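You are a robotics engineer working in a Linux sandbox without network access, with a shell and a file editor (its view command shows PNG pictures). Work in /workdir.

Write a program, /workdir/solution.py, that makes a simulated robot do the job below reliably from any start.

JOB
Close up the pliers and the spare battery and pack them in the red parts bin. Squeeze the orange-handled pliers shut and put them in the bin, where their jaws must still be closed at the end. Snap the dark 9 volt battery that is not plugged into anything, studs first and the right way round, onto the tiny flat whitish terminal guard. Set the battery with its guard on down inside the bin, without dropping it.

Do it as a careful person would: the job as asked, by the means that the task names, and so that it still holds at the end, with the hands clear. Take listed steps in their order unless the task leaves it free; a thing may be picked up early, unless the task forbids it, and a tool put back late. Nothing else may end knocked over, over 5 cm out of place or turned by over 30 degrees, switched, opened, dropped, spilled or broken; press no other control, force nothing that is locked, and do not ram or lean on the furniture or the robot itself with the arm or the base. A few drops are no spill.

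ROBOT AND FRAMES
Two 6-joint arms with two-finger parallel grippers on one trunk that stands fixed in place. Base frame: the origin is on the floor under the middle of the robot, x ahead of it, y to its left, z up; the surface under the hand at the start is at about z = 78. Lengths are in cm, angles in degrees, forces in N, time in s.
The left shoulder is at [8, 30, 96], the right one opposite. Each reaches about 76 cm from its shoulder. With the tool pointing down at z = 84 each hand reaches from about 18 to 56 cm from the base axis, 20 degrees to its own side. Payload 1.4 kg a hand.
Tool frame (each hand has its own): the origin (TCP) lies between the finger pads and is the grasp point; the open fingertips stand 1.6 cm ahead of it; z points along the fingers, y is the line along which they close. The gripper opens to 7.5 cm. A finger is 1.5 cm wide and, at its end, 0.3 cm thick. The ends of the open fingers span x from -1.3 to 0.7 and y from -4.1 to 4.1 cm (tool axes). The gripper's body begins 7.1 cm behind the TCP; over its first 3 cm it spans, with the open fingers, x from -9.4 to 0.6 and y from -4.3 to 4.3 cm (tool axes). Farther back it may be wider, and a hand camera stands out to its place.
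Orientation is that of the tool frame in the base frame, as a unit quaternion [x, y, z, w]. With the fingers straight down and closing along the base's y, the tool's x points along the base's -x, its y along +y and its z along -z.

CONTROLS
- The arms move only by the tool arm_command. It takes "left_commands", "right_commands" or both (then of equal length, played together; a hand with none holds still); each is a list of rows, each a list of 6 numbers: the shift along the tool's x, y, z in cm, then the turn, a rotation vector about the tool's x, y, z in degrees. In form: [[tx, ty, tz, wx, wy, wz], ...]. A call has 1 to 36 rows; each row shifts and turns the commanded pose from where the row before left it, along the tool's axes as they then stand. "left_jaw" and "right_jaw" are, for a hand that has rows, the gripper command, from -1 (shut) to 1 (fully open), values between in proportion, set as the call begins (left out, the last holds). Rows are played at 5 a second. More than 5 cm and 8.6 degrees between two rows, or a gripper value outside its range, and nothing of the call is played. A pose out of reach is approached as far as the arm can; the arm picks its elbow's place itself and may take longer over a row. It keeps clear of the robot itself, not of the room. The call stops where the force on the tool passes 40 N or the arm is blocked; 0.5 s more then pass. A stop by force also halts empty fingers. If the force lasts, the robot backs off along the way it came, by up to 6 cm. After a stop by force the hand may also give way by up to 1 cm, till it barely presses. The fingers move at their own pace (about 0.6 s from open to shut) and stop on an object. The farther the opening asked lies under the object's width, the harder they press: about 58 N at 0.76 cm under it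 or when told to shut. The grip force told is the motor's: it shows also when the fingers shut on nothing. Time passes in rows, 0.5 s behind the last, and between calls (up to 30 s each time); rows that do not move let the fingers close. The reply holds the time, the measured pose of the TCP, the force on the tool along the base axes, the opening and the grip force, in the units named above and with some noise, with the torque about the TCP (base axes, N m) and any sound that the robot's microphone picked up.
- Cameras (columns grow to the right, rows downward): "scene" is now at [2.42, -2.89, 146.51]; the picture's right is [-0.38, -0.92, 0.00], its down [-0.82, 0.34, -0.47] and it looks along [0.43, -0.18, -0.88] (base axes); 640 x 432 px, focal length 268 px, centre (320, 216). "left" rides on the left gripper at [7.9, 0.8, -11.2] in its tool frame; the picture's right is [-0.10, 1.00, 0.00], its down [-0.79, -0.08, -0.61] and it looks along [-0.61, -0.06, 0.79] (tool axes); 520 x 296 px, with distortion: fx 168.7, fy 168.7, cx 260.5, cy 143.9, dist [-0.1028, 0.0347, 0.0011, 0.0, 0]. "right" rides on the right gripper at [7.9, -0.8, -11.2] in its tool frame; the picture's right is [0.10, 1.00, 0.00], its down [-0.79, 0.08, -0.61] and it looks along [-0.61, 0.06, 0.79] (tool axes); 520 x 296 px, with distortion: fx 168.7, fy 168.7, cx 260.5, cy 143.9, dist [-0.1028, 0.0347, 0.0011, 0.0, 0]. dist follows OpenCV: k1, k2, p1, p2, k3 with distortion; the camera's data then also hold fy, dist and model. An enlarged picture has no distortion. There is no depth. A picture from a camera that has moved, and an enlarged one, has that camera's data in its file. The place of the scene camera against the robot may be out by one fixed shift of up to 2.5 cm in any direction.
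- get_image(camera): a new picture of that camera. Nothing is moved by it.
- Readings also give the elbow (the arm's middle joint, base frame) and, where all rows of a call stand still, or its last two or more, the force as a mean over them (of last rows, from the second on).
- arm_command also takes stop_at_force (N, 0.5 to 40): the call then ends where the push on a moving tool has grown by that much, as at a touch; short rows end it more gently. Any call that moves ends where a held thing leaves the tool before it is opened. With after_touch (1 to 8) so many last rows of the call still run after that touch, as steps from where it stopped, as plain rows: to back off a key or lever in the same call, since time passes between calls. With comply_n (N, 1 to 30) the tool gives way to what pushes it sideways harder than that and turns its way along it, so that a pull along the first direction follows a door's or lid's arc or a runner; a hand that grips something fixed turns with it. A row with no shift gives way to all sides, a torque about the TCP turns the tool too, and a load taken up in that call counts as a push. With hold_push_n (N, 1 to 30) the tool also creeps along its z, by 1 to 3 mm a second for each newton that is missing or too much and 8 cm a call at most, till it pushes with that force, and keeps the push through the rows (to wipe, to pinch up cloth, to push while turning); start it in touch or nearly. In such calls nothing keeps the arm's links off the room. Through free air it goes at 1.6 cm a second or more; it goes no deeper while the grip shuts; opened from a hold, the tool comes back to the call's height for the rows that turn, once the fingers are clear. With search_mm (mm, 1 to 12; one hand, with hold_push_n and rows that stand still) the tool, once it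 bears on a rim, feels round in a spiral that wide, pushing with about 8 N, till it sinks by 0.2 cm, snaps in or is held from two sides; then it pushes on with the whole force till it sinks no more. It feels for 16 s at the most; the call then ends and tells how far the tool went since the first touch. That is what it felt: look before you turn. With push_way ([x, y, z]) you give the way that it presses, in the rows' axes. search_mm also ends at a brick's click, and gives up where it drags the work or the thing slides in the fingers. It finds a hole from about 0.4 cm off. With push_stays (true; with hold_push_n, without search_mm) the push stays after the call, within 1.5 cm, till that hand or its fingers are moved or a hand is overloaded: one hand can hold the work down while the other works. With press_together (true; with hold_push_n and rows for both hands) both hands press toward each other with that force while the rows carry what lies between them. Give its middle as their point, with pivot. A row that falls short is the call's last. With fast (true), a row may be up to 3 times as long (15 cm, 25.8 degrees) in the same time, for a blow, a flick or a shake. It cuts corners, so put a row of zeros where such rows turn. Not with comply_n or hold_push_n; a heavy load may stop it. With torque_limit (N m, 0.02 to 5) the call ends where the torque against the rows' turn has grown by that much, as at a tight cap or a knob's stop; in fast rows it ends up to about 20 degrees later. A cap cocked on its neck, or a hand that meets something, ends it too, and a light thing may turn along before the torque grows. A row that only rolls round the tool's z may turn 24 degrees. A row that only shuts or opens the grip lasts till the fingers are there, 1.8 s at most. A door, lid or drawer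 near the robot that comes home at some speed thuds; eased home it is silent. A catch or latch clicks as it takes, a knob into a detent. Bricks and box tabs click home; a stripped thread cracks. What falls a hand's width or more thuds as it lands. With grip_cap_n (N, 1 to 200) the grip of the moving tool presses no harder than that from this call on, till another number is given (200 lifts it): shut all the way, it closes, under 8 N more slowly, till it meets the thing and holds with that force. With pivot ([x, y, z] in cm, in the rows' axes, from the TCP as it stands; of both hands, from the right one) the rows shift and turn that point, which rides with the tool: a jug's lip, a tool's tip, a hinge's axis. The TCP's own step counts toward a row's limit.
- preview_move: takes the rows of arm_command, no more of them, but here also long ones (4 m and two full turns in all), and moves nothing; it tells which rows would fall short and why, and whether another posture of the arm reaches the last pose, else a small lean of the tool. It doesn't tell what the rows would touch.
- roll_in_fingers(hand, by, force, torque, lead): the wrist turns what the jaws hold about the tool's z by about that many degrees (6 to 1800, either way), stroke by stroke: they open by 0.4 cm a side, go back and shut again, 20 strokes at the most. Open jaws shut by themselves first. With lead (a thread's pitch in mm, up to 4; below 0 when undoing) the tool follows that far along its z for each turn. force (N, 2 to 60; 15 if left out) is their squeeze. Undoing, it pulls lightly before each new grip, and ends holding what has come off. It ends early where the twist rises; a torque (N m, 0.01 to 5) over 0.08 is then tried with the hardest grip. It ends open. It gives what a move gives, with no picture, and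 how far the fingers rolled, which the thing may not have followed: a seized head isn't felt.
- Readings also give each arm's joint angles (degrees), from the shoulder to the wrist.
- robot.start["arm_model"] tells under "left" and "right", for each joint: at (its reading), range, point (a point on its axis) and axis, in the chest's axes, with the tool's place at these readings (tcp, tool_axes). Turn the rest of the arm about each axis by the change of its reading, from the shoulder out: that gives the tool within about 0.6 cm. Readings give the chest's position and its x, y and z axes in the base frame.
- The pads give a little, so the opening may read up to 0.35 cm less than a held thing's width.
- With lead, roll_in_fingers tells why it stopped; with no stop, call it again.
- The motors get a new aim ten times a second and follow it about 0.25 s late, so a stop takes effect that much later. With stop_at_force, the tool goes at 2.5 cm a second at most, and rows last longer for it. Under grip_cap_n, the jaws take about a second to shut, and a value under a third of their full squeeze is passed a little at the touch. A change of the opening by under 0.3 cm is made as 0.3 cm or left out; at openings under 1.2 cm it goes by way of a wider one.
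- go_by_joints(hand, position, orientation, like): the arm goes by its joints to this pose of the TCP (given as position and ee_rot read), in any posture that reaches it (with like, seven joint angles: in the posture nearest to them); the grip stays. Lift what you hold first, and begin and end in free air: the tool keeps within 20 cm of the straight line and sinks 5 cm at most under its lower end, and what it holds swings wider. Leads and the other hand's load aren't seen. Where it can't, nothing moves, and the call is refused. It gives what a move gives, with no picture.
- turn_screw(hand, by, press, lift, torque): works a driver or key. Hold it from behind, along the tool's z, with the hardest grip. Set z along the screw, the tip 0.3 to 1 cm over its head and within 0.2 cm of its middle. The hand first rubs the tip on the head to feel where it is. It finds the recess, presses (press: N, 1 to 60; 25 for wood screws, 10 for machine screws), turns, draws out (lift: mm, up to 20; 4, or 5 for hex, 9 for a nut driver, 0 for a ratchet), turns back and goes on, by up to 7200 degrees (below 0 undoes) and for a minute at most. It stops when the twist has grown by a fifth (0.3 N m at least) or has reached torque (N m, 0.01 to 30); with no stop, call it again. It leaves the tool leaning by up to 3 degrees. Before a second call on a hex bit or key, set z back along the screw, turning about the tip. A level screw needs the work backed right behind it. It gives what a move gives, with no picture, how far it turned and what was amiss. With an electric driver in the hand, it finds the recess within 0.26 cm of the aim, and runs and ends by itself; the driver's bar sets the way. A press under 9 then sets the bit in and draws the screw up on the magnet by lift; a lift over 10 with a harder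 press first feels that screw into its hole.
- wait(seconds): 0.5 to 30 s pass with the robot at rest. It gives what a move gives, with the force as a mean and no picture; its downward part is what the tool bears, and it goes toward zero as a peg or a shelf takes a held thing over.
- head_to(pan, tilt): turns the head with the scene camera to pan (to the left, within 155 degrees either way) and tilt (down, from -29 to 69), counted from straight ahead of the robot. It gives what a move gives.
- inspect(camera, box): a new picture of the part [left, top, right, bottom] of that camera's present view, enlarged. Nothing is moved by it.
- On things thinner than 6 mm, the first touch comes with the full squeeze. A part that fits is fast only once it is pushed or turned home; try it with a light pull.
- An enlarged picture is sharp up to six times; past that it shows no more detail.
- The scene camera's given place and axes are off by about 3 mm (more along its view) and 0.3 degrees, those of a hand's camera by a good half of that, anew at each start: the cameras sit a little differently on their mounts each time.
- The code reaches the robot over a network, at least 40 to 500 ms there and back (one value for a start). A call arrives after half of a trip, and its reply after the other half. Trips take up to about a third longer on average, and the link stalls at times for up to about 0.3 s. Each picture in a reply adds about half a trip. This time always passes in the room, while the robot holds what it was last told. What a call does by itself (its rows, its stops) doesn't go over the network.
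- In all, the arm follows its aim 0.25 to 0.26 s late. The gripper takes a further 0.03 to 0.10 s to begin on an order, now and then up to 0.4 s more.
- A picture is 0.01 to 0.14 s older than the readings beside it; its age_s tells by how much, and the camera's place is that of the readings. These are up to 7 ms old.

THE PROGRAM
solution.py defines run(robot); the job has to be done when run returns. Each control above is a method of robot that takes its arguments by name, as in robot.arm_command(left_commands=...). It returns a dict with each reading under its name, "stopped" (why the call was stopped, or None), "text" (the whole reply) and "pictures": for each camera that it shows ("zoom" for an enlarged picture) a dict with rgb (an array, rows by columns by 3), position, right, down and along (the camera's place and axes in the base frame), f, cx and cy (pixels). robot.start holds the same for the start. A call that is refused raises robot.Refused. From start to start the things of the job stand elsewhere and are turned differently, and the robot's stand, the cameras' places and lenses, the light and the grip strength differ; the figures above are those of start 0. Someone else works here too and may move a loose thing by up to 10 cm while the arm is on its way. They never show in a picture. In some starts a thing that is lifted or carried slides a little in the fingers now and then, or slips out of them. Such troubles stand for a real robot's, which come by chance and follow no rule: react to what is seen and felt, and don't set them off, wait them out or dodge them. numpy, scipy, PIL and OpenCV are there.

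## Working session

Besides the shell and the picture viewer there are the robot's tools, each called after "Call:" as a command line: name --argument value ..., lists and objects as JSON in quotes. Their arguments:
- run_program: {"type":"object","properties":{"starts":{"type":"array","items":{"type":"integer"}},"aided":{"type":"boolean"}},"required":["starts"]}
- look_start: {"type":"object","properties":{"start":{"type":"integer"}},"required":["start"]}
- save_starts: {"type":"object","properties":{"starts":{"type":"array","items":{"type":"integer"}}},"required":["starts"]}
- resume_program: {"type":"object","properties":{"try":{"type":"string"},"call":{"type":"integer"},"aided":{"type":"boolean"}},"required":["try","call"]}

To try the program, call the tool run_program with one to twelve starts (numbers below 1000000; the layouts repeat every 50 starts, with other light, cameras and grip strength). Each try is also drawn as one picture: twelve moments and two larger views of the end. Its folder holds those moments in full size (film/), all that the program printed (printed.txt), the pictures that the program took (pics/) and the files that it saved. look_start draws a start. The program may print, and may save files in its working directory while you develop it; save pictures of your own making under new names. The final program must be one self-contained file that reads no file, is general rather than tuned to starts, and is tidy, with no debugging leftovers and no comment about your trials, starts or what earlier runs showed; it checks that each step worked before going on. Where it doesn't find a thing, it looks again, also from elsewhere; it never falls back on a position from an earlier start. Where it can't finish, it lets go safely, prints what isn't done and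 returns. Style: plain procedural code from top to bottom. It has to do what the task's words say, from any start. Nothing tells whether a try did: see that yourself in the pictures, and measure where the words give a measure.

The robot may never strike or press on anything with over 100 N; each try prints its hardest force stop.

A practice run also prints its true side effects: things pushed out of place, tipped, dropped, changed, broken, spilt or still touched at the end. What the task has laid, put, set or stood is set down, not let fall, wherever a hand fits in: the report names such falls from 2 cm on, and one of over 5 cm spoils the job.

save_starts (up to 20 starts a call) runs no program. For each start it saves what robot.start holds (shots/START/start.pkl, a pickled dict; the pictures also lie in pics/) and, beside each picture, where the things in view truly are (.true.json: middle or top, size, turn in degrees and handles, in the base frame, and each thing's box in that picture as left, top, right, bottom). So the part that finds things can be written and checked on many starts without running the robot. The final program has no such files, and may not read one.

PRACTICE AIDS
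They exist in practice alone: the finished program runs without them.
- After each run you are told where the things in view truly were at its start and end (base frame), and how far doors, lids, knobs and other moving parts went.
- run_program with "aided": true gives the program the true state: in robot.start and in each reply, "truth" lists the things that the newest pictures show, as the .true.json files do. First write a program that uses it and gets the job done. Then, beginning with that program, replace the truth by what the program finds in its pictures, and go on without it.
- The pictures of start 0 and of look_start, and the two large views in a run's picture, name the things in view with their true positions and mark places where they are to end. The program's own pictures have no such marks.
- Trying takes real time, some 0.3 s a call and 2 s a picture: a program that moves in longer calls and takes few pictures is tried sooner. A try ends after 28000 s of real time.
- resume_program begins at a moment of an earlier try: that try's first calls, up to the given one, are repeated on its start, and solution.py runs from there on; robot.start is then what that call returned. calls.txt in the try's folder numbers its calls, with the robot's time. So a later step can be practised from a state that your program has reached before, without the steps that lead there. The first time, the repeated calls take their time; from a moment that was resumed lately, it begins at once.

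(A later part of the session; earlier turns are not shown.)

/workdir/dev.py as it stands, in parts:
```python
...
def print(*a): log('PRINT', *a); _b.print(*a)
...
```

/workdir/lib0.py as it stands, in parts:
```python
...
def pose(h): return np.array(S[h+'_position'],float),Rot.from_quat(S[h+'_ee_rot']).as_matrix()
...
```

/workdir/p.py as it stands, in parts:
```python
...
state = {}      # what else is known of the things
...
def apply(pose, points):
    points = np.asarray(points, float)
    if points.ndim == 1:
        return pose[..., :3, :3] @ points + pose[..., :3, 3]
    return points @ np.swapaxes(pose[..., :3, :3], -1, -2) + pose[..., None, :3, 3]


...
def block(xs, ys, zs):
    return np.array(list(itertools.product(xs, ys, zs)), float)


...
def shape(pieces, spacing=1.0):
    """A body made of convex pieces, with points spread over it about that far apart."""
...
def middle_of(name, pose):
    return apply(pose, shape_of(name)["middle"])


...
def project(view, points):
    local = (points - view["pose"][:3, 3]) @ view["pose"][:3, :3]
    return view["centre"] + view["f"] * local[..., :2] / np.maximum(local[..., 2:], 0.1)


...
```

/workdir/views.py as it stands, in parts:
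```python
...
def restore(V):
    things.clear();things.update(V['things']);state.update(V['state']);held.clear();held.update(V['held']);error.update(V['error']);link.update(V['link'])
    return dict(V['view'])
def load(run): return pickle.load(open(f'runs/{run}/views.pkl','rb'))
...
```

```bash
cd /workdir && cat x_drop.py; echo ------; cat t76.py; echo ------; cat dev.py; echo ------; cat views.py; echo -----; cat off.py; cat build.sh; ls runs | tail -12
```

```text
_follow = follow; _D = {}
def follow(hand, path, carefully, watch=False):
    kind = held.get('name') and held['hand'] == hand and (held['name'] + ('+' if held['name'] == 'battery' and state['guarded'] else ''))
    if kind and kind in _D['todo'] and not carefully and len(path) > 60:
        _D['todo'].remove(kind); k = int(len(path) * _D['at'])
        _follow(hand, path[:k], carefully)
        log('DROP', kind, _d(things[held['name']]))
        link['robot'].arm_command(**{hand + '_commands': [[0.0] * 6] * 3, hand + '_jaw': min(2 * (held['gap'] + 1.0) / 7.5 - 1, 1)})
        note(link['robot'].arm_command(**{hand + '_commands': [[0.0] * 6] * 3, hand + '_jaw': -1}))
        path = path[k:]
    _follow(hand, path, carefully, watch)
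def experiment(robot):
    h = int(round(abs(robot.start['left_position'][0] * 100 + robot.start['right_position'][1] * 100)))
    _D.update(todo=[['battery'], ['battery+'], ['pliers', 'battery']][h % 3], at=[0.3, 0.6, 0.9][h // 3 % 3])
    _b.print('scenario', _D)
    _run(robot)
------
from views import *
ims=[]
for run,t0,t1 in (('036_start101',308,450),('036_start105',307,447),('036_start122',286,310)):
    Vs=load(run);k=0
    for i,V in enumerate(Vs):
        F=[f for f in V.get('fits',[]) if f[0]=='battery']
        if F and t0-3<V['link']['clock']<t1 and k<6:
            v=restore(V);n,sh,X,_,state['guarded']=max(F,key=lambda f:f[1]);im=draw(v,'battery',X);k+=1
            cv2.putText(im,f"{run[-3:]}#{i} {sh:.2f}",(4,22),0,0.7,(0,255,255),2);ims.append(im)
sheet(ims,4,450)
------


# ================================================================ development hooks
import pickle as _pickle, time as _time, copy as _copy, builtins as _b, traceback as _tb
np.set_printoptions(precision=2, suppress=True, linewidth=190)
_LOG = open('log.txt', 'w'); _T = {}; _N = [0]; _C = {}
_NAMES = {'bin': 'red parts bin', 'battery': 'spare 9 volt battery', 'guard': 'battery terminal guard', 'pliers': 'orange combination pliers'}
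def log(*a): _b.print(f"[{link.get('clock', 0):.0f}]", *a, file=_LOG, flush=True)
def print(*a): log('PRINT', *a); _b.print(*a)
def _yaw(X): return float(np.degrees(np.arctan2(X[1, 0], X[0, 0])))
def _d(X): return f"{X[:3, 3]} y{_yaw(X):.1f} t{np.degrees(np.arccos(np.clip(X[2, 2], -1, 1))):.1f}"
def _tr(n):
    t = _T.get(_NAMES[n], {}); s = f"{t.get('centre')} y{t.get('yaw')} t{t.get('tilt')}"
    if n == 'pliers' and 'pliers handle' in _T: s += f" pivot {_T['pliers handle'].get('pivot')} open {_T['pliers handle'].get('now')}"
    return s
class _Robot:
    def __init__(s, r): s.r = r; s.start = r.start; s.Refused = r.Refused; s.see(r.start)
    def see(s, reply):
        for t in reply.get('truth', []): _T[t['name']] = t
        return reply
    def __getattr__(s, k):
        def call(**kw):
            t = _time.time(); r = s.see(getattr(s.r, k)(**kw)); _N[0] += 1
            _C.setdefault(k, []).append(_time.time() - t)
            odd = [l for l in r.get('text', '').split('\n') if not l.startswith(('left_', 'right_', 'clock', 'chest', 'head pan', 'truth')) and 'joints allow' not in l and 'stops so far' not in l and k != 'inspect']
            if odd: log('  text', _N[0], ' | '.join(odd)[:300])
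            if r.get('stopped') or r.get('heard'): log('  !!', k, _N[0], r.get('stopped'), r.get('heard'))
            return r
        return call
_views = []
def _snapshot(view, tag):
    _views.append({'tag': tag, 'view': {k: v for k, v in view.items() if isinstance(k, str)}, 'things': _copy.deepcopy(things), 'state': {k: v for k, v in state.items() if k != 'free'},
                   'held': _copy.deepcopy(held), 'error': _copy.deepcopy(error), 'T': _copy.deepcopy({k: v for k, v in _T.items() if k in _NAMES.values() or k == 'pliers handle'}),
                   'link': {k: v for k, v in link.items() if k not in ('robot', 'pictures', 'truth', 'arm_model')}, 'call': _N[0]})
_picture = picture
def picture(camera, points, margin=0.0):
    v = _picture(camera, points, margin); _snapshot(v, camera); v['n'] = len(_views) - 1
    return v
_fit = fit
def fit(view, name, pose, spread, prior=None, axes=ON_TABLE, about=None):
    share, out = _fit(view, name, pose, spread, prior, axes, about)
    if 'n' in view: _views[view['n']].setdefault('fits', []).append((name, share, out, state['opening'], state['guarded']))
    if view['camera'] != 'scene': log(f"   fit #{view.get('n')} {view['camera']} {name} {share:.2f} moved {difference(pose, out)[0]} {difference(pose, out)[1]}")
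    return share, out
def _wrap(name, after=None, before=None):
    f = globals()[name]
    def g(*a, **k):
        if before: log(name, before(*a, **k))
        r = f(*a, **k)
        if after: log(name, '->', after(r, *a, **k))
        return r
    globals()[name] = g
_err = lambda h: f"err {error[h][0]} {rotation_vector(error[h][1])}"
_wrap('look_out', lambda r, *a: f"{r[0]} {tool(r[0])[:3, 3]} shown {r[1].sum():.0f}")
_wrap('find', lambda r, v, n, l: f"{n} {_d(things[n]) if n in things else None} share {max([f[1] for f in _views[-1].get('fits', [])[-3 if n == 'pliers' else -1:]] or [0]):.2f} open {state['opening']} head {state['head error']:.2f} TRUE {_tr(n)}")
_wrap('sight_bin', lambda r, h, *a: f"{h} {r} {_err(h)}")
_wrap('look', lambda r, h, n, *a, **k: f"{h} {n} {_d(things[n])} {_err(h)} TRUE {_tr(n)}")
_wrap('check_grip', lambda r: f"slid {r:.2f} gap {held['gap']} in tool {held['pose'][:3, 3]} now {_d(things[held['name']])} TRUE {_tr(held['name'])}")
_wrap('route', lambda r, h, g: f"{h} to {g[:3, 3]} q {joints(h, g)[0][0].round()} least {r[1]:.2f} top {r[0][:, 2, 3].max():.0f} call {_N[0]}")
_wrap('lower', lambda r, h, g, *a, **k: f"{h} height {r:.2f} off {difference(g, tool(h))[0]} {difference(g, tool(h))[1]} F {link[h + '_contact_force']}")
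_wrap('set_gap', lambda r, h, g, *a, **k: f"{h} {g:.1f}: {gap_of(h)} force {link[h + '_gripper_force']}")
_wrap('choose', lambda r, n, *a, **k: f"{n} {r[0]} width {r[2]} grip z {r[1][:3, 2]} goal {_d(r[3])} final {r[4]}")
_wrap('misfit', lambda r, h: f"h {h:.2f} off {r[0][:2]} yaw {r[1][2]:.1f} F {link[held['hand'] + '_contact_force']} TRUE {_tr('battery')} {_tr('guard')}")
_wrap('press', lambda r, *a: f"{state['guarded']}")
_wrap('check_guard', lambda r: f"{state['guarded']} {[(f[0], round(f[1], 2)) for f in _views[-1]['fits']]}")
_play = play
def play(hand, way):
    try: _play(hand, way)
    finally:
        if _V[0]: log(f"     c {tool(hand)[:3, 3]} r {difference(_V[1], tool(hand))[1]} F {link[hand + '_contact_force']} gap {gap_of(hand)} strain {strain(hand)} ")
_V = [0, None]
def _verbose(name):
    f = globals()[name]
    def g(h, goal, *a, **k):
        _V[:] = 1, goal if goal.ndim == 2 else tool(h); log(name, 'goal', _V[1][:3, 3])
        try: return f(h, goal, *a, **k)
        finally: _V[0] = 0
    globals()[name] = g
_verbose('press'); _verbose('lower')
_run = globals().get('run')
def run(robot):
    t0 = _time.time()
    try: (globals().get('experiment') or _run)(_Robot(robot))
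    except Exception: log(_tb.format_exc()); _b.print(_tb.format_exc())
    finally:
        log('END calls', _N[0], 'real', round(_time.time() - t0), 'cpu', round(_time.process_time()), {k: (len(v), round(float(np.mean(v)), 2)) for k, v in _C.items()})
        for n in _NAMES: log('  truth', n, _tr(n))
        _pickle.dump(_views, open('views.pkl', 'wb'))
def resume(robot, run, call):
    V = [v for v in _pickle.load(open(f'/workdir/runs/{run}/views.pkl', 'rb')) if v['call'] <= call][-1]
    link['robot'] = robot; note(robot.start); note(robot.wait(seconds=0.5))
    things.update(V['things']); state.update(V['state']); held.update(V['held']); error.update(V['error']); note({})
    for hand in SIDE:
        aim[hand] = wanted[hand] = reading(hand)
        cameras[hand] = dict(as_view(robot.get_image(camera=hand)["pictures"][hand], inv(reading(hand))), camera=hand)
    cameras["scene"] = dict(as_view(robot.get_image(camera="scene")["pictures"]["scene"], np.eye(4)), camera="scene")
    map_free_table(picture("scene", GRID.reshape(-1, 3)))
------
"""python3 views.py run cols width [indices]  -> v/a.png with the last fit of each picture drawn"""
from off import *
def restore(V):
    things.clear();things.update(V['things']);state.update(V['state']);held.clear();held.update(V['held']);error.update(V['error']);link.update(V['link'])
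    return dict(V['view'])
def load(run): return pickle.load(open(f'runs/{run}/views.pkl','rb'))
if __name__=='__main__':
    ims=[]
    for run in sys.argv[1].split(','):
      Vs=load(run)
      for i in [int(a) for a in sys.argv[4:]] or range(len(Vs)):
        if i>=len(Vs):continue
        V=Vs[i];v=restore(V);im=v['rgb'].copy();tag=f"{run[-2:]}#{i} {V['tag']}"
        if V.get('fits'):
            n,sh,X,state['opening'],state['guarded']=max(V['fits'],key=lambda f:f[1]);draw(v,n,X,im);tag+=f" {n} {sh:.2f}"
        cv2.putText(im,tag,(4,22),0,0.7,(0,255,255),2);ims.append(im)
    sheet(ims,int(sys.argv[2]),int(sys.argv[3]))
-----
"""offline helpers"""
import json,time,pickle,sys
import p
from p import *
np.set_printoptions(precision=1,suppress=True,linewidth=190)
NAMES={'bin':'red parts bin','battery':'spare 9 volt battery','guard':'battery terminal guard'}
def truth_of(T):
    fl=lambda c,y:frame([c[0],c[1],78],turn('z',y))
    W={n:fl(T[k]['centre'],T[k]['yaw']) for n,k in NAMES.items() if k in T}
    if 'pliers handle' in T:W['pliers']=fl(T['pliers handle']['pivot'],T['orange combination pliers']['yaw']+15)
    return W
def truth(s):
    T={}
    for c in ('scene','left','right'):
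        for t in json.load(open(f'shots/{s}/pics/000_{c}.true.json'))['things']: T[t['name']]=t
    return truth_of(T)
def reset():
    things.clear();held.clear();state.update({'opening':30,'face':1,'guarded':False,'head error':0.,'troubles':0})
    for h in SIDE: error[h]=(np.zeros(3),np.eye(3))
def yaw(X): return np.degrees(np.arctan2(X[1,0],X[0,0]))
def draw(view,name,pose,im=None,col=(0,255,0)):
    im=view['rgb'].copy() if im is None else im
    for u in project(view,outline(view,name,pose)[0]): cv2.circle(im,(int(round(u[0])),int(round(u[1]))),1,col,-1)
    return im
def sheet(ims,cols,w=320,out='v/a.png'):
    ims=[cv2.resize(i,(w,int(w*0.62)),interpolation=cv2.INTER_AREA) for i in ims];ims+=[ims[0]*0]*(-len(ims)%cols)
    cv2.imwrite(out,np.vstack([np.hstack(ims[i:i+cols]) for i in range(0,len(ims),cols)])[...,::-1])
class Crop:
    def __init__(s,pics):s.pics=pics
    def inspect(s,camera,box):
        c=s.pics[camera];H,W=c['rgb'].shape[:2];k=min(W/(box[2]-box[0]),2.5)
        M=np.array([[k,0,-k*box[0]],[0,k,-k*box[1]]],float)
        return {'pictures':{'zoom':dict(c,rgb=cv2.warpAffine(c['rgb'],M,(int(k*(box[2]-box[0])),int(k*(box[3]-box[1]))),flags=cv2.INTER_CUBIC),f=c['f']*k,cx=k*(c['cx']-box[0]),cy=k*(c['cy']-box[1]))}}
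#!/bin/bash
# ./build.sh        -> p.py (the program) and solution.py (program + dev hooks [+ experiment file])
# ./build.sh final  -> solution.py = the program alone
cd /workdir; cat src/*.py > p.py
if [ "$1" = final ]; then cp p.py solution.py; else cat p.py dev.py $1 > solution.py; fi
035_start73
035_start76
035_start79
035_start87
036_start100
036_start101
036_start105
036_start107
036_start108
036_start112
036_start114
036_start122
```

```bash
cd /workdir && ./build.sh && python3 t76.py && cat > t77.py <<'E'
from views import *
import glob
def band(view,pose):
    side=np.sign(apply(inv(pose),view['pose'][:3,3])[1])
    out=[]
    ray=view['pose'][:3,3]-middle_of('battery',pose)
    for zs in (np.linspace(0.5,1.2,5),np.linspace(3.7,4.4,5)):
        P=apply(pose,block(np.linspace(-0.9,0.9,9),(0.85*side,),zs))
        px=np.clip(project(view,P),0,np.array(view['rgb'].shape[1::-1])-1).round().astype(int)
        out.append(np.median(view['rgb'][px[:,1],px[:,0]].mean(1)))
    return out,abs(ray@pose[:3,1])/norm(ray)
for run in sorted(glob.glob('runs/036_*'))+sorted(glob.glob('runs/035_*')):
    run=run[5:]
    Vs=load(run);k=0
    for i,V in enumerate(Vs):
        F=[f for f in V.get('fits',[]) if f[0]=='battery']
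        if F and not V['held'] and max(f[1] for f in F)>0.6 and k<(14 if run<'035_z' and 0 else 9):
            v=restore(V);n,sh,X,_,state['guarded']=F[-1]
            (a,b),fac=band(v,X);T=V['T'].get('spare 9 volt battery',{})
            print(run,i,v['camera'],f"sh {sh:.2f} tilt {np.degrees(np.arccos(X[2,2])):.0f} true {T.get('tilt')} facing {fac:.2f} band {a:.0f} other {b:.0f}");k+=1
E
python3 t77.py
```

```text
036_start100 4 scene sh 0.93 tilt 0 true 0 facing 0.54 band 94 other 41
036_start100 35 scene sh 0.93 tilt 0 true 0 facing 0.55 band 94 other 42
036_start100 45 left sh 0.84 tilt 1 true 0 facing 0.50 band 135 other 63
036_start100 46 left sh 0.89 tilt 1 true 0 facing 0.55 band 126 other 57
036_start100 66 scene sh 0.87 tilt 91 true 91 facing 0.79 band 219 other 72
036_start100 78 left sh 0.99 tilt 91 true 91 facing 0.39 band 237 other 88
036_start100 79 left sh 0.97 tilt 90 true 91 facing 0.27 band 242 other 118
036_start100 111 right sh 0.78 tilt 1 true 0 facing 0.59 band 17 other 13
036_start101 4 scene sh 0.88 tilt 0 true 0 facing 0.58 band 90 other 38
036_start101 15 scene sh 0.93 tilt 0 true 0 facing 0.58 band 89 other 40
036_start101 29 scene sh 0.93 tilt 0 true 0 facing 0.58 band 89 other 40
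036_start101 44 left sh 1.00 tilt 0 true 0 facing 0.39 band 126 other 65
036_start101 52 left sh 0.84 tilt 1 true 0 facing 0.49 band 119 other 56
036_start101 53 left sh 0.88 tilt 1 true 0 facing 0.55 band 111 other 51
036_start101 63 scene sh 0.78 tilt 90 true 90 facing 0.83 band 38 other 192
036_start101 88 right sh 0.85 tilt 90 true 90 facing 0.36 band 46 other 169
036_start101 89 right sh 0.76 tilt 91 true 90 facing 0.31 band 62 other 86
036_start105 4 scene sh 0.87 tilt 0 true 0 facing 0.62 band 118 other 54
036_start105 30 scene sh 0.92 tilt 0 true 0 facing 0.62 band 116 other 53
036_start105 46 left sh 0.89 tilt 0 true 0 facing 0.62 band 131 other 55
036_start105 47 left sh 0.94 tilt 1 true 0 facing 0.65 band 123 other 53
036_start105 54 scene sh 0.81 tilt 90 true 90 facing 0.84 band 70 other 212
036_start105 68 scene sh 0.79 tilt 90 true 90 facing 0.84 band 70 other 212
036_start105 70 scene sh 0.81 tilt 90 true 90 facing 0.84 band 70 other 212
036_start105 82 left sh 0.83 tilt 89 true 90 facing 0.33 band 128 other 237
036_start105 83 left sh 0.78 tilt 90 true 90 facing 0.28 band 147 other 244
036_start107 4 scene sh 0.93 tilt 1 true 0 facing 0.60 band 108 other 47
036_start107 21 scene sh 0.93 tilt 0 true 0 facing 0.60 band 108 other 47
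036_start107 41 scene sh 0.93 tilt 0 true 0 facing 0.60 band 108 other 47
036_start107 51 left sh 0.90 tilt 1 true 0 facing 0.62 band 113 other 51
036_start107 52 left sh 0.94 tilt 1 true 0 facing 0.66 band 119 other 53
036_start107 58 scene sh 0.93 tilt 0 true 0 facing 0.60 band 110 other 47
036_start107 68 left sh 0.90 tilt 1 true 0 facing 0.62 band 116 other 52
036_start107 69 left sh 0.94 tilt 1 true 0 facing 0.65 band 113 other 49
036_start107 91 left sh 1.00 tilt 1 true 0 facing 0.66 band 120 other 47
036_start108 4 scene sh 0.93 tilt 1 true 0 facing 0.58 band 104 other 46
036_start108 22 scene sh 0.94 tilt 0 true 0 facing 0.58 band 106 other 45
036_start108 53 scene sh 0.94 tilt 0 true 0 facing 0.58 band 106 other 45
036_start108 59 left sh 0.92 tilt 0 true 0 facing 0.64 band 113 other 51
036_start108 60 left sh 0.94 tilt 1 true 0 facing 0.66 band 128 other 56
036_start108 66 scene sh 0.94 tilt 0 true 0 facing 0.58 band 107 other 47
036_start108 72 left sh 0.89 tilt 0 true 0 facing 0.63 band 124 other 56
036_start108 73 left sh 0.94 tilt 1 true 0 facing 0.65 band 115 other 49
036_start108 97 left sh 1.00 tilt 1 true 0 facing 0.67 band 132 other 53
036_start112 4 scene sh 0.94 tilt 0 true 0 facing 0.59 band 103 other 46
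036_start112 26 scene sh 0.95 tilt 0 true 0 facing 0.59 band 105 other 46
036_start112 32 left sh 0.95 tilt 1 true 0 facing 0.60 band 114 other 54
036_start112 33 left sh 0.97 tilt 1 true 0 facing 0.65 band 115 other 52
036_start112 51 scene sh 0.80 tilt 91 true 92 facing 0.01 band 148 other 65
036_start112 61 left sh 0.78 tilt 90 true 92 facing 0.03 band 165 other 91
036_start112 62 left sh 0.79 tilt 90 true 92 facing 0.04 band 130 other 62
036_start112 80 scene sh 1.00 tilt 0 true 0 facing 0.53 band 75 other 27
036_start114 4 scene sh 0.93 tilt 0 true 0 facing 0.63 band 109 other 47
036_start114 16 scene sh 0.93 tilt 0 true 0 facing 0.63 band 108 other 48
036_start114 34 scene sh 0.94 tilt 0 true 0 facing 0.63 band 110 other 47
036_start114 57 scene sh 0.94 tilt 0 true 0 facing 0.63 band 109 other 47
036_start114 76 left sh 0.94 tilt 1 true 0 facing 0.63 band 110 other 52
036_start114 77 left sh 0.95 tilt 1 true 0 facing 0.65 band 114 other 49
036_start114 83 scene sh 0.95 tilt 91 true 90 facing 0.77 band 216 other 74
036_start114 95 scene sh 1.00 tilt 91 true 90 facing 0.77 band 216 other 74
036_start114 110 left sh 0.88 tilt 90 true 90 facing 0.67 band 209 other 68
036_start122 4 scene sh 0.93 tilt 0 true 0 facing 0.59 band 100 other 42
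036_start122 21 scene sh 0.92 tilt 1 true 0 facing 0.60 band 99 other 42
036_start122 39 left sh 0.90 tilt 0 true 0 facing 0.62 band 112 other 50
036_start122 40 left sh 0.94 tilt 1 true 0 facing 0.66 band 116 other 50
036_start122 49 scene sh 0.64 tilt 90 true 90 facing 0.86 band 64 other 197
036_start122 56 right sh 0.73 tilt 91 true 90 facing 0.43 band 33 other 43
036_start122 83 scene sh 0.64 tilt 90 true 90 facing 0.86 band 63 other 198
036_start122 94 left sh 0.72 tilt 1 true 90 facing 0.23 band 96 other 33
036_start122 133 scene sh 0.64 tilt 90 true 90 facing 0.86 band 63 other 198
035_start11 4 scene sh 0.92 tilt 0 true 0 facing 0.66 band 124 other 53
035_start11 35 scene sh 0.93 tilt 0 true 0 facing 0.65 band 122 other 53
035_start11 51 left sh 0.95 tilt 0 true 0 facing 0.71 band 123 other 55
035_start11 52 left sh 0.99 tilt 1 true 0 facing 0.76 band 134 other 57
035_start11 156 left sh 1.00 tilt 1 true 0 facing 0.78 band 152 other 57
035_start11 158 left sh 0.97 tilt 0 true 0 facing 0.01 band 51 other 93
035_start11 159 left sh 1.00 tilt 0 true 0 facing 0.04 band 75 other 81
035_start11 162 left sh 0.99 tilt 0 true 0 facing 0.04 band 145 other 111
035_start11 164 right sh 0.99 tilt 1 true 0 facing 0.04 band 81 other 107
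035_start25 4 scene sh 0.92 tilt 1 true 0 facing 0.60 band 107 other 45
035_start25 24 scene sh 0.88 tilt 1 true 0 facing 0.60 band 106 other 46
035_start25 38 scene sh 0.88 tilt 1 true 0 facing 0.60 band 105 other 46
035_start25 55 left sh 0.92 tilt 1 true 0 facing 0.61 band 123 other 60
035_start25 56 left sh 0.97 tilt 1 true 0 facing 0.65 band 128 other 56
035_start25 87 left sh 1.00 tilt 1 true 0 facing 0.68 band 129 other 53
035_start25 89 left sh 0.97 tilt 0 true 0 facing 0.52 band 124 other 61
035_start25 90 left sh 1.00 tilt 0 true 0 facing 0.56 band 118 other 54
035_start25 93 left sh 0.98 tilt 0 true 0 facing 0.53 band 165 other 70
035_start28 4 scene sh 0.93 tilt 0 true 0 facing 0.63 band 88 other 36
035_start28 26 scene sh 0.83 tilt 0 true 0 facing 0.62 band 88 other 37
035_start28 41 left sh 0.92 tilt 0 true 0 facing 0.60 band 117 other 53
035_start28 42 left sh 0.94 tilt 1 true 0 facing 0.64 band 115 other 51
035_start28 61 left sh 0.97 tilt 2 true 0 facing 0.64 band 83 other 38
035_start28 63 right sh 0.92 tilt 1 true 0 facing 0.76 band 88 other 46
035_start28 64 right sh 0.93 tilt 0 true 0 facing 0.77 band 85 other 40
035_start28 87 right sh 0.88 tilt 1 true 0 facing 0.44 band 71 other 36
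035_start29 4 scene sh 0.83 tilt 0 true 0 facing 0.63 band 101 other 41
035_start29 16 scene sh 0.93 tilt 0 true 0 facing 0.63 band 102 other 42
035_start29 47 scene sh 0.93 tilt 0 true 0 facing 0.63 band 102 other 41
035_start29 63 left sh 0.91 tilt 0 true 0 facing 0.62 band 117 other 49
035_start29 64 left sh 0.94 tilt 1 true 0 facing 0.65 band 123 other 53
035_start29 84 left sh 1.00 tilt 1 true 0 facing 0.64 band 154 other 59
035_start29 86 right sh 0.97 tilt 1 true 0 facing 0.73 band 80 other 37
035_start29 87 right sh 0.93 tilt 1 true 0 facing 0.76 band 81 other 39
035_start29 103 right sh 0.99 tilt 0 true 0 facing 0.40 band 75 other 39
035_start30 4 scene sh 0.92 tilt 0 true 0 facing 0.63 band 117 other 55
035_start30 36 scene sh 0.92 tilt 0 true 0 facing 0.63 band 116 other 56
035_start30 56 left sh 0.90 tilt 1 true 0 facing 0.62 band 124 other 55
035_start30 57 left sh 0.94 tilt 1 true 0 facing 0.65 band 106 other 45
035_start30 76 left sh 0.85 tilt 1 true 1 facing 0.67 band 154 other 58
035_start30 78 right sh 0.72 tilt 1 true 1 facing 0.08 band 130 other 103
035_start30 79 right sh 0.65 tilt 1 true 1 facing 0.07 band 111 other 84
035_start30 85 scene sh 0.66 tilt 90 true 1 facing 0.74 band 43 other 47
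035_start30 93 right sh 0.95 tilt 1 true 1 facing 0.56 band 33 other 44
035_start32 4 scene sh 0.92 tilt 0 true 0 facing 0.54 band 106 other 65
035_start32 31 scene sh 0.92 tilt 1 true 0 facing 0.54 band 104 other 54
035_start32 51 left sh 0.84 tilt 1 true 0 facing 0.50 band 103 other 47
035_start32 52 left sh 0.89 tilt 1 true 0 facing 0.54 band 116 other 51
035_start32 75 left sh 0.94 tilt 1 true 0 facing 0.54 band 139 other 62
035_start32 77 right sh 0.94 tilt 2 true 0 facing 0.57 band 109 other 50
035_start32 78 right sh 1.00 tilt 0 true 0 facing 0.54 band 120 other 54
035_start32 101 right sh 0.77 tilt 1 true 0 facing 0.27 band 79 other 39
035_start32 102 right sh 0.73 tilt 1 true 0 facing 0.24 band 83 other 46
035_start33 4 scene sh 0.87 tilt 0 true 0 facing 0.62 band 107 other 46
035_start33 16 scene sh 0.95 tilt 0 true 0 facing 0.62 band 109 other 46
035_start33 45 scene sh 0.94 tilt 0 true 0 facing 0.62 band 110 other 46
035_start33 58 left sh 0.92 tilt 1 true 0 facing 0.63 band 112 other 48
035_start33 59 left sh 0.94 tilt 1 true 0 facing 0.67 band 109 other 46
035_start33 88 left sh 1.00 tilt 1 true 0 facing 0.64 band 82 other 37
035_start33 89 right sh 1.00 tilt 2 true 0 facing 0.73 band 80 other 37
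035_start33 90 right sh 0.98 tilt 0 true 0 facing 0.75 band 81 other 38
035_start33 96 scene sh 0.70 tilt 90 true 0 facing 0.71 band 26 other 53
035_start37 4 scene sh 0.94 tilt 0 true 0 facing 0.66 band 126 other 57
035_start37 93 scene sh 0.94 tilt 0 true 0 facing 0.66 band 127 other 56
035_start37 108 left sh 0.98 tilt 0 true 0 facing 0.71 band 119 other 51
035_start37 109 left sh 0.98 tilt 1 true 0 facing 0.76 band 118 other 49
035_start37 179 left sh 1.00 tilt 1 true 0 facing 0.74 band 148 other 57
035_start37 181 right sh 0.83 tilt 2 true 0 facing 0.08 band 135 other 109
035_start37 182 right sh 1.00 tilt 0 true 0 facing 0.05 band 64 other 90
035_start37 197 scene sh 0.68 tilt 90 true 0 facing 0.73 band 35 other 49
035_start37 205 right sh 0.81 tilt 0 true 0 facing 0.49 band 89 other 122
035_start73 5 scene sh 0.93 tilt 0 true 0 facing 0.61 band 115 other 51
035_start73 33 scene sh 0.93 tilt 1 true 0 facing 0.61 band 113 other 50
035_start73 59 scene sh 0.93 tilt 0 true 0 facing 0.61 band 112 other 49
035_start73 76 left sh 0.92 tilt 1 true 0 facing 0.62 band 106 other 49
035_start73 77 left sh 0.94 tilt 1 true 0 facing 0.67 band 106 other 45
035_start73 96 left sh 0.99 tilt 1 true 0 facing 0.66 band 132 other 50
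035_start73 98 right sh 1.00 tilt 2 true 0 facing 0.00 band 30 other 58
035_start73 99 right sh 1.00 tilt 1 true 0 facing 0.03 band 33 other 80
035_start73 108 scene sh 0.59 tilt 90 true 0 facing 0.76 band 73 other 42
035_start76 4 scene sh 0.93 tilt 0 true 0 facing 0.61 band 95 other 45
035_start76 35 scene sh 0.93 tilt 0 true 0 facing 0.61 band 95 other 42
035_start76 54 left sh 0.91 tilt 0 true 0 facing 0.62 band 116 other 51
035_start76 55 left sh 0.96 tilt 1 true 0 facing 0.66 band 111 other 47
035_start76 78 left sh 1.00 tilt 1 true 0 facing 0.63 band 152 other 58
035_start76 80 right sh 0.92 tilt 1 true 0 facing 0.75 band 71 other 31
035_start76 81 right sh 0.94 tilt 1 true 0 facing 0.76 band 69 other 27
035_start76 96 right sh 0.85 tilt 0 true 0 facing 0.37 band 32 other 28
035_start79 4 scene sh 0.93 tilt 0 true 0 facing 0.62 band 104 other 51
035_start79 33 scene sh 0.94 tilt 0 true 0 facing 0.62 band 107 other 49
035_start79 52 left sh 0.93 tilt 1 true 0 facing 0.62 band 118 other 57
035_start79 53 left sh 0.94 tilt 0 true 0 facing 0.66 band 129 other 56
035_start79 97 right sh 0.87 tilt 0 true 0 facing 0.26 band 76 other 77
035_start79 99 right sh 0.60 tilt 90 true 0 facing 0.62 band 74 other 85
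035_start79 100 right sh 0.29 tilt 0 true 0 facing 0.46 band 92 other 50
035_start79 104 left sh 0.88 tilt 0 true 0 facing 0.44 band 77 other 55
035_start87 4 scene sh 0.94 tilt 1 true 0 facing 0.64 band 126 other 53
035_start87 73 scene sh 0.92 tilt 0 true 0 facing 0.64 band 128 other 51
035_start87 88 left sh 0.96 tilt 0 true 0 facing 0.72 band 139 other 66
035_start87 89 left sh 0.98 tilt 1 true 0 facing 0.76 band 118 other 50
035_start87 108 left sh 0.94 tilt 0 true 0 facing 0.75 band 164 other 63
035_start87 109 right sh 0.99 tilt 2 true 0 facing 0.74 band 97 other 44
035_start87 110 right sh 0.97 tilt 0 true 0 facing 0.76 band 95 other 43
035_start87 127 scene sh 0.61 tilt 90 true 0 facing 0.72 band 42 other 49
035_start87 134 right sh 0.99 tilt 0 true 0 facing 0.42 band 91 other 42
```

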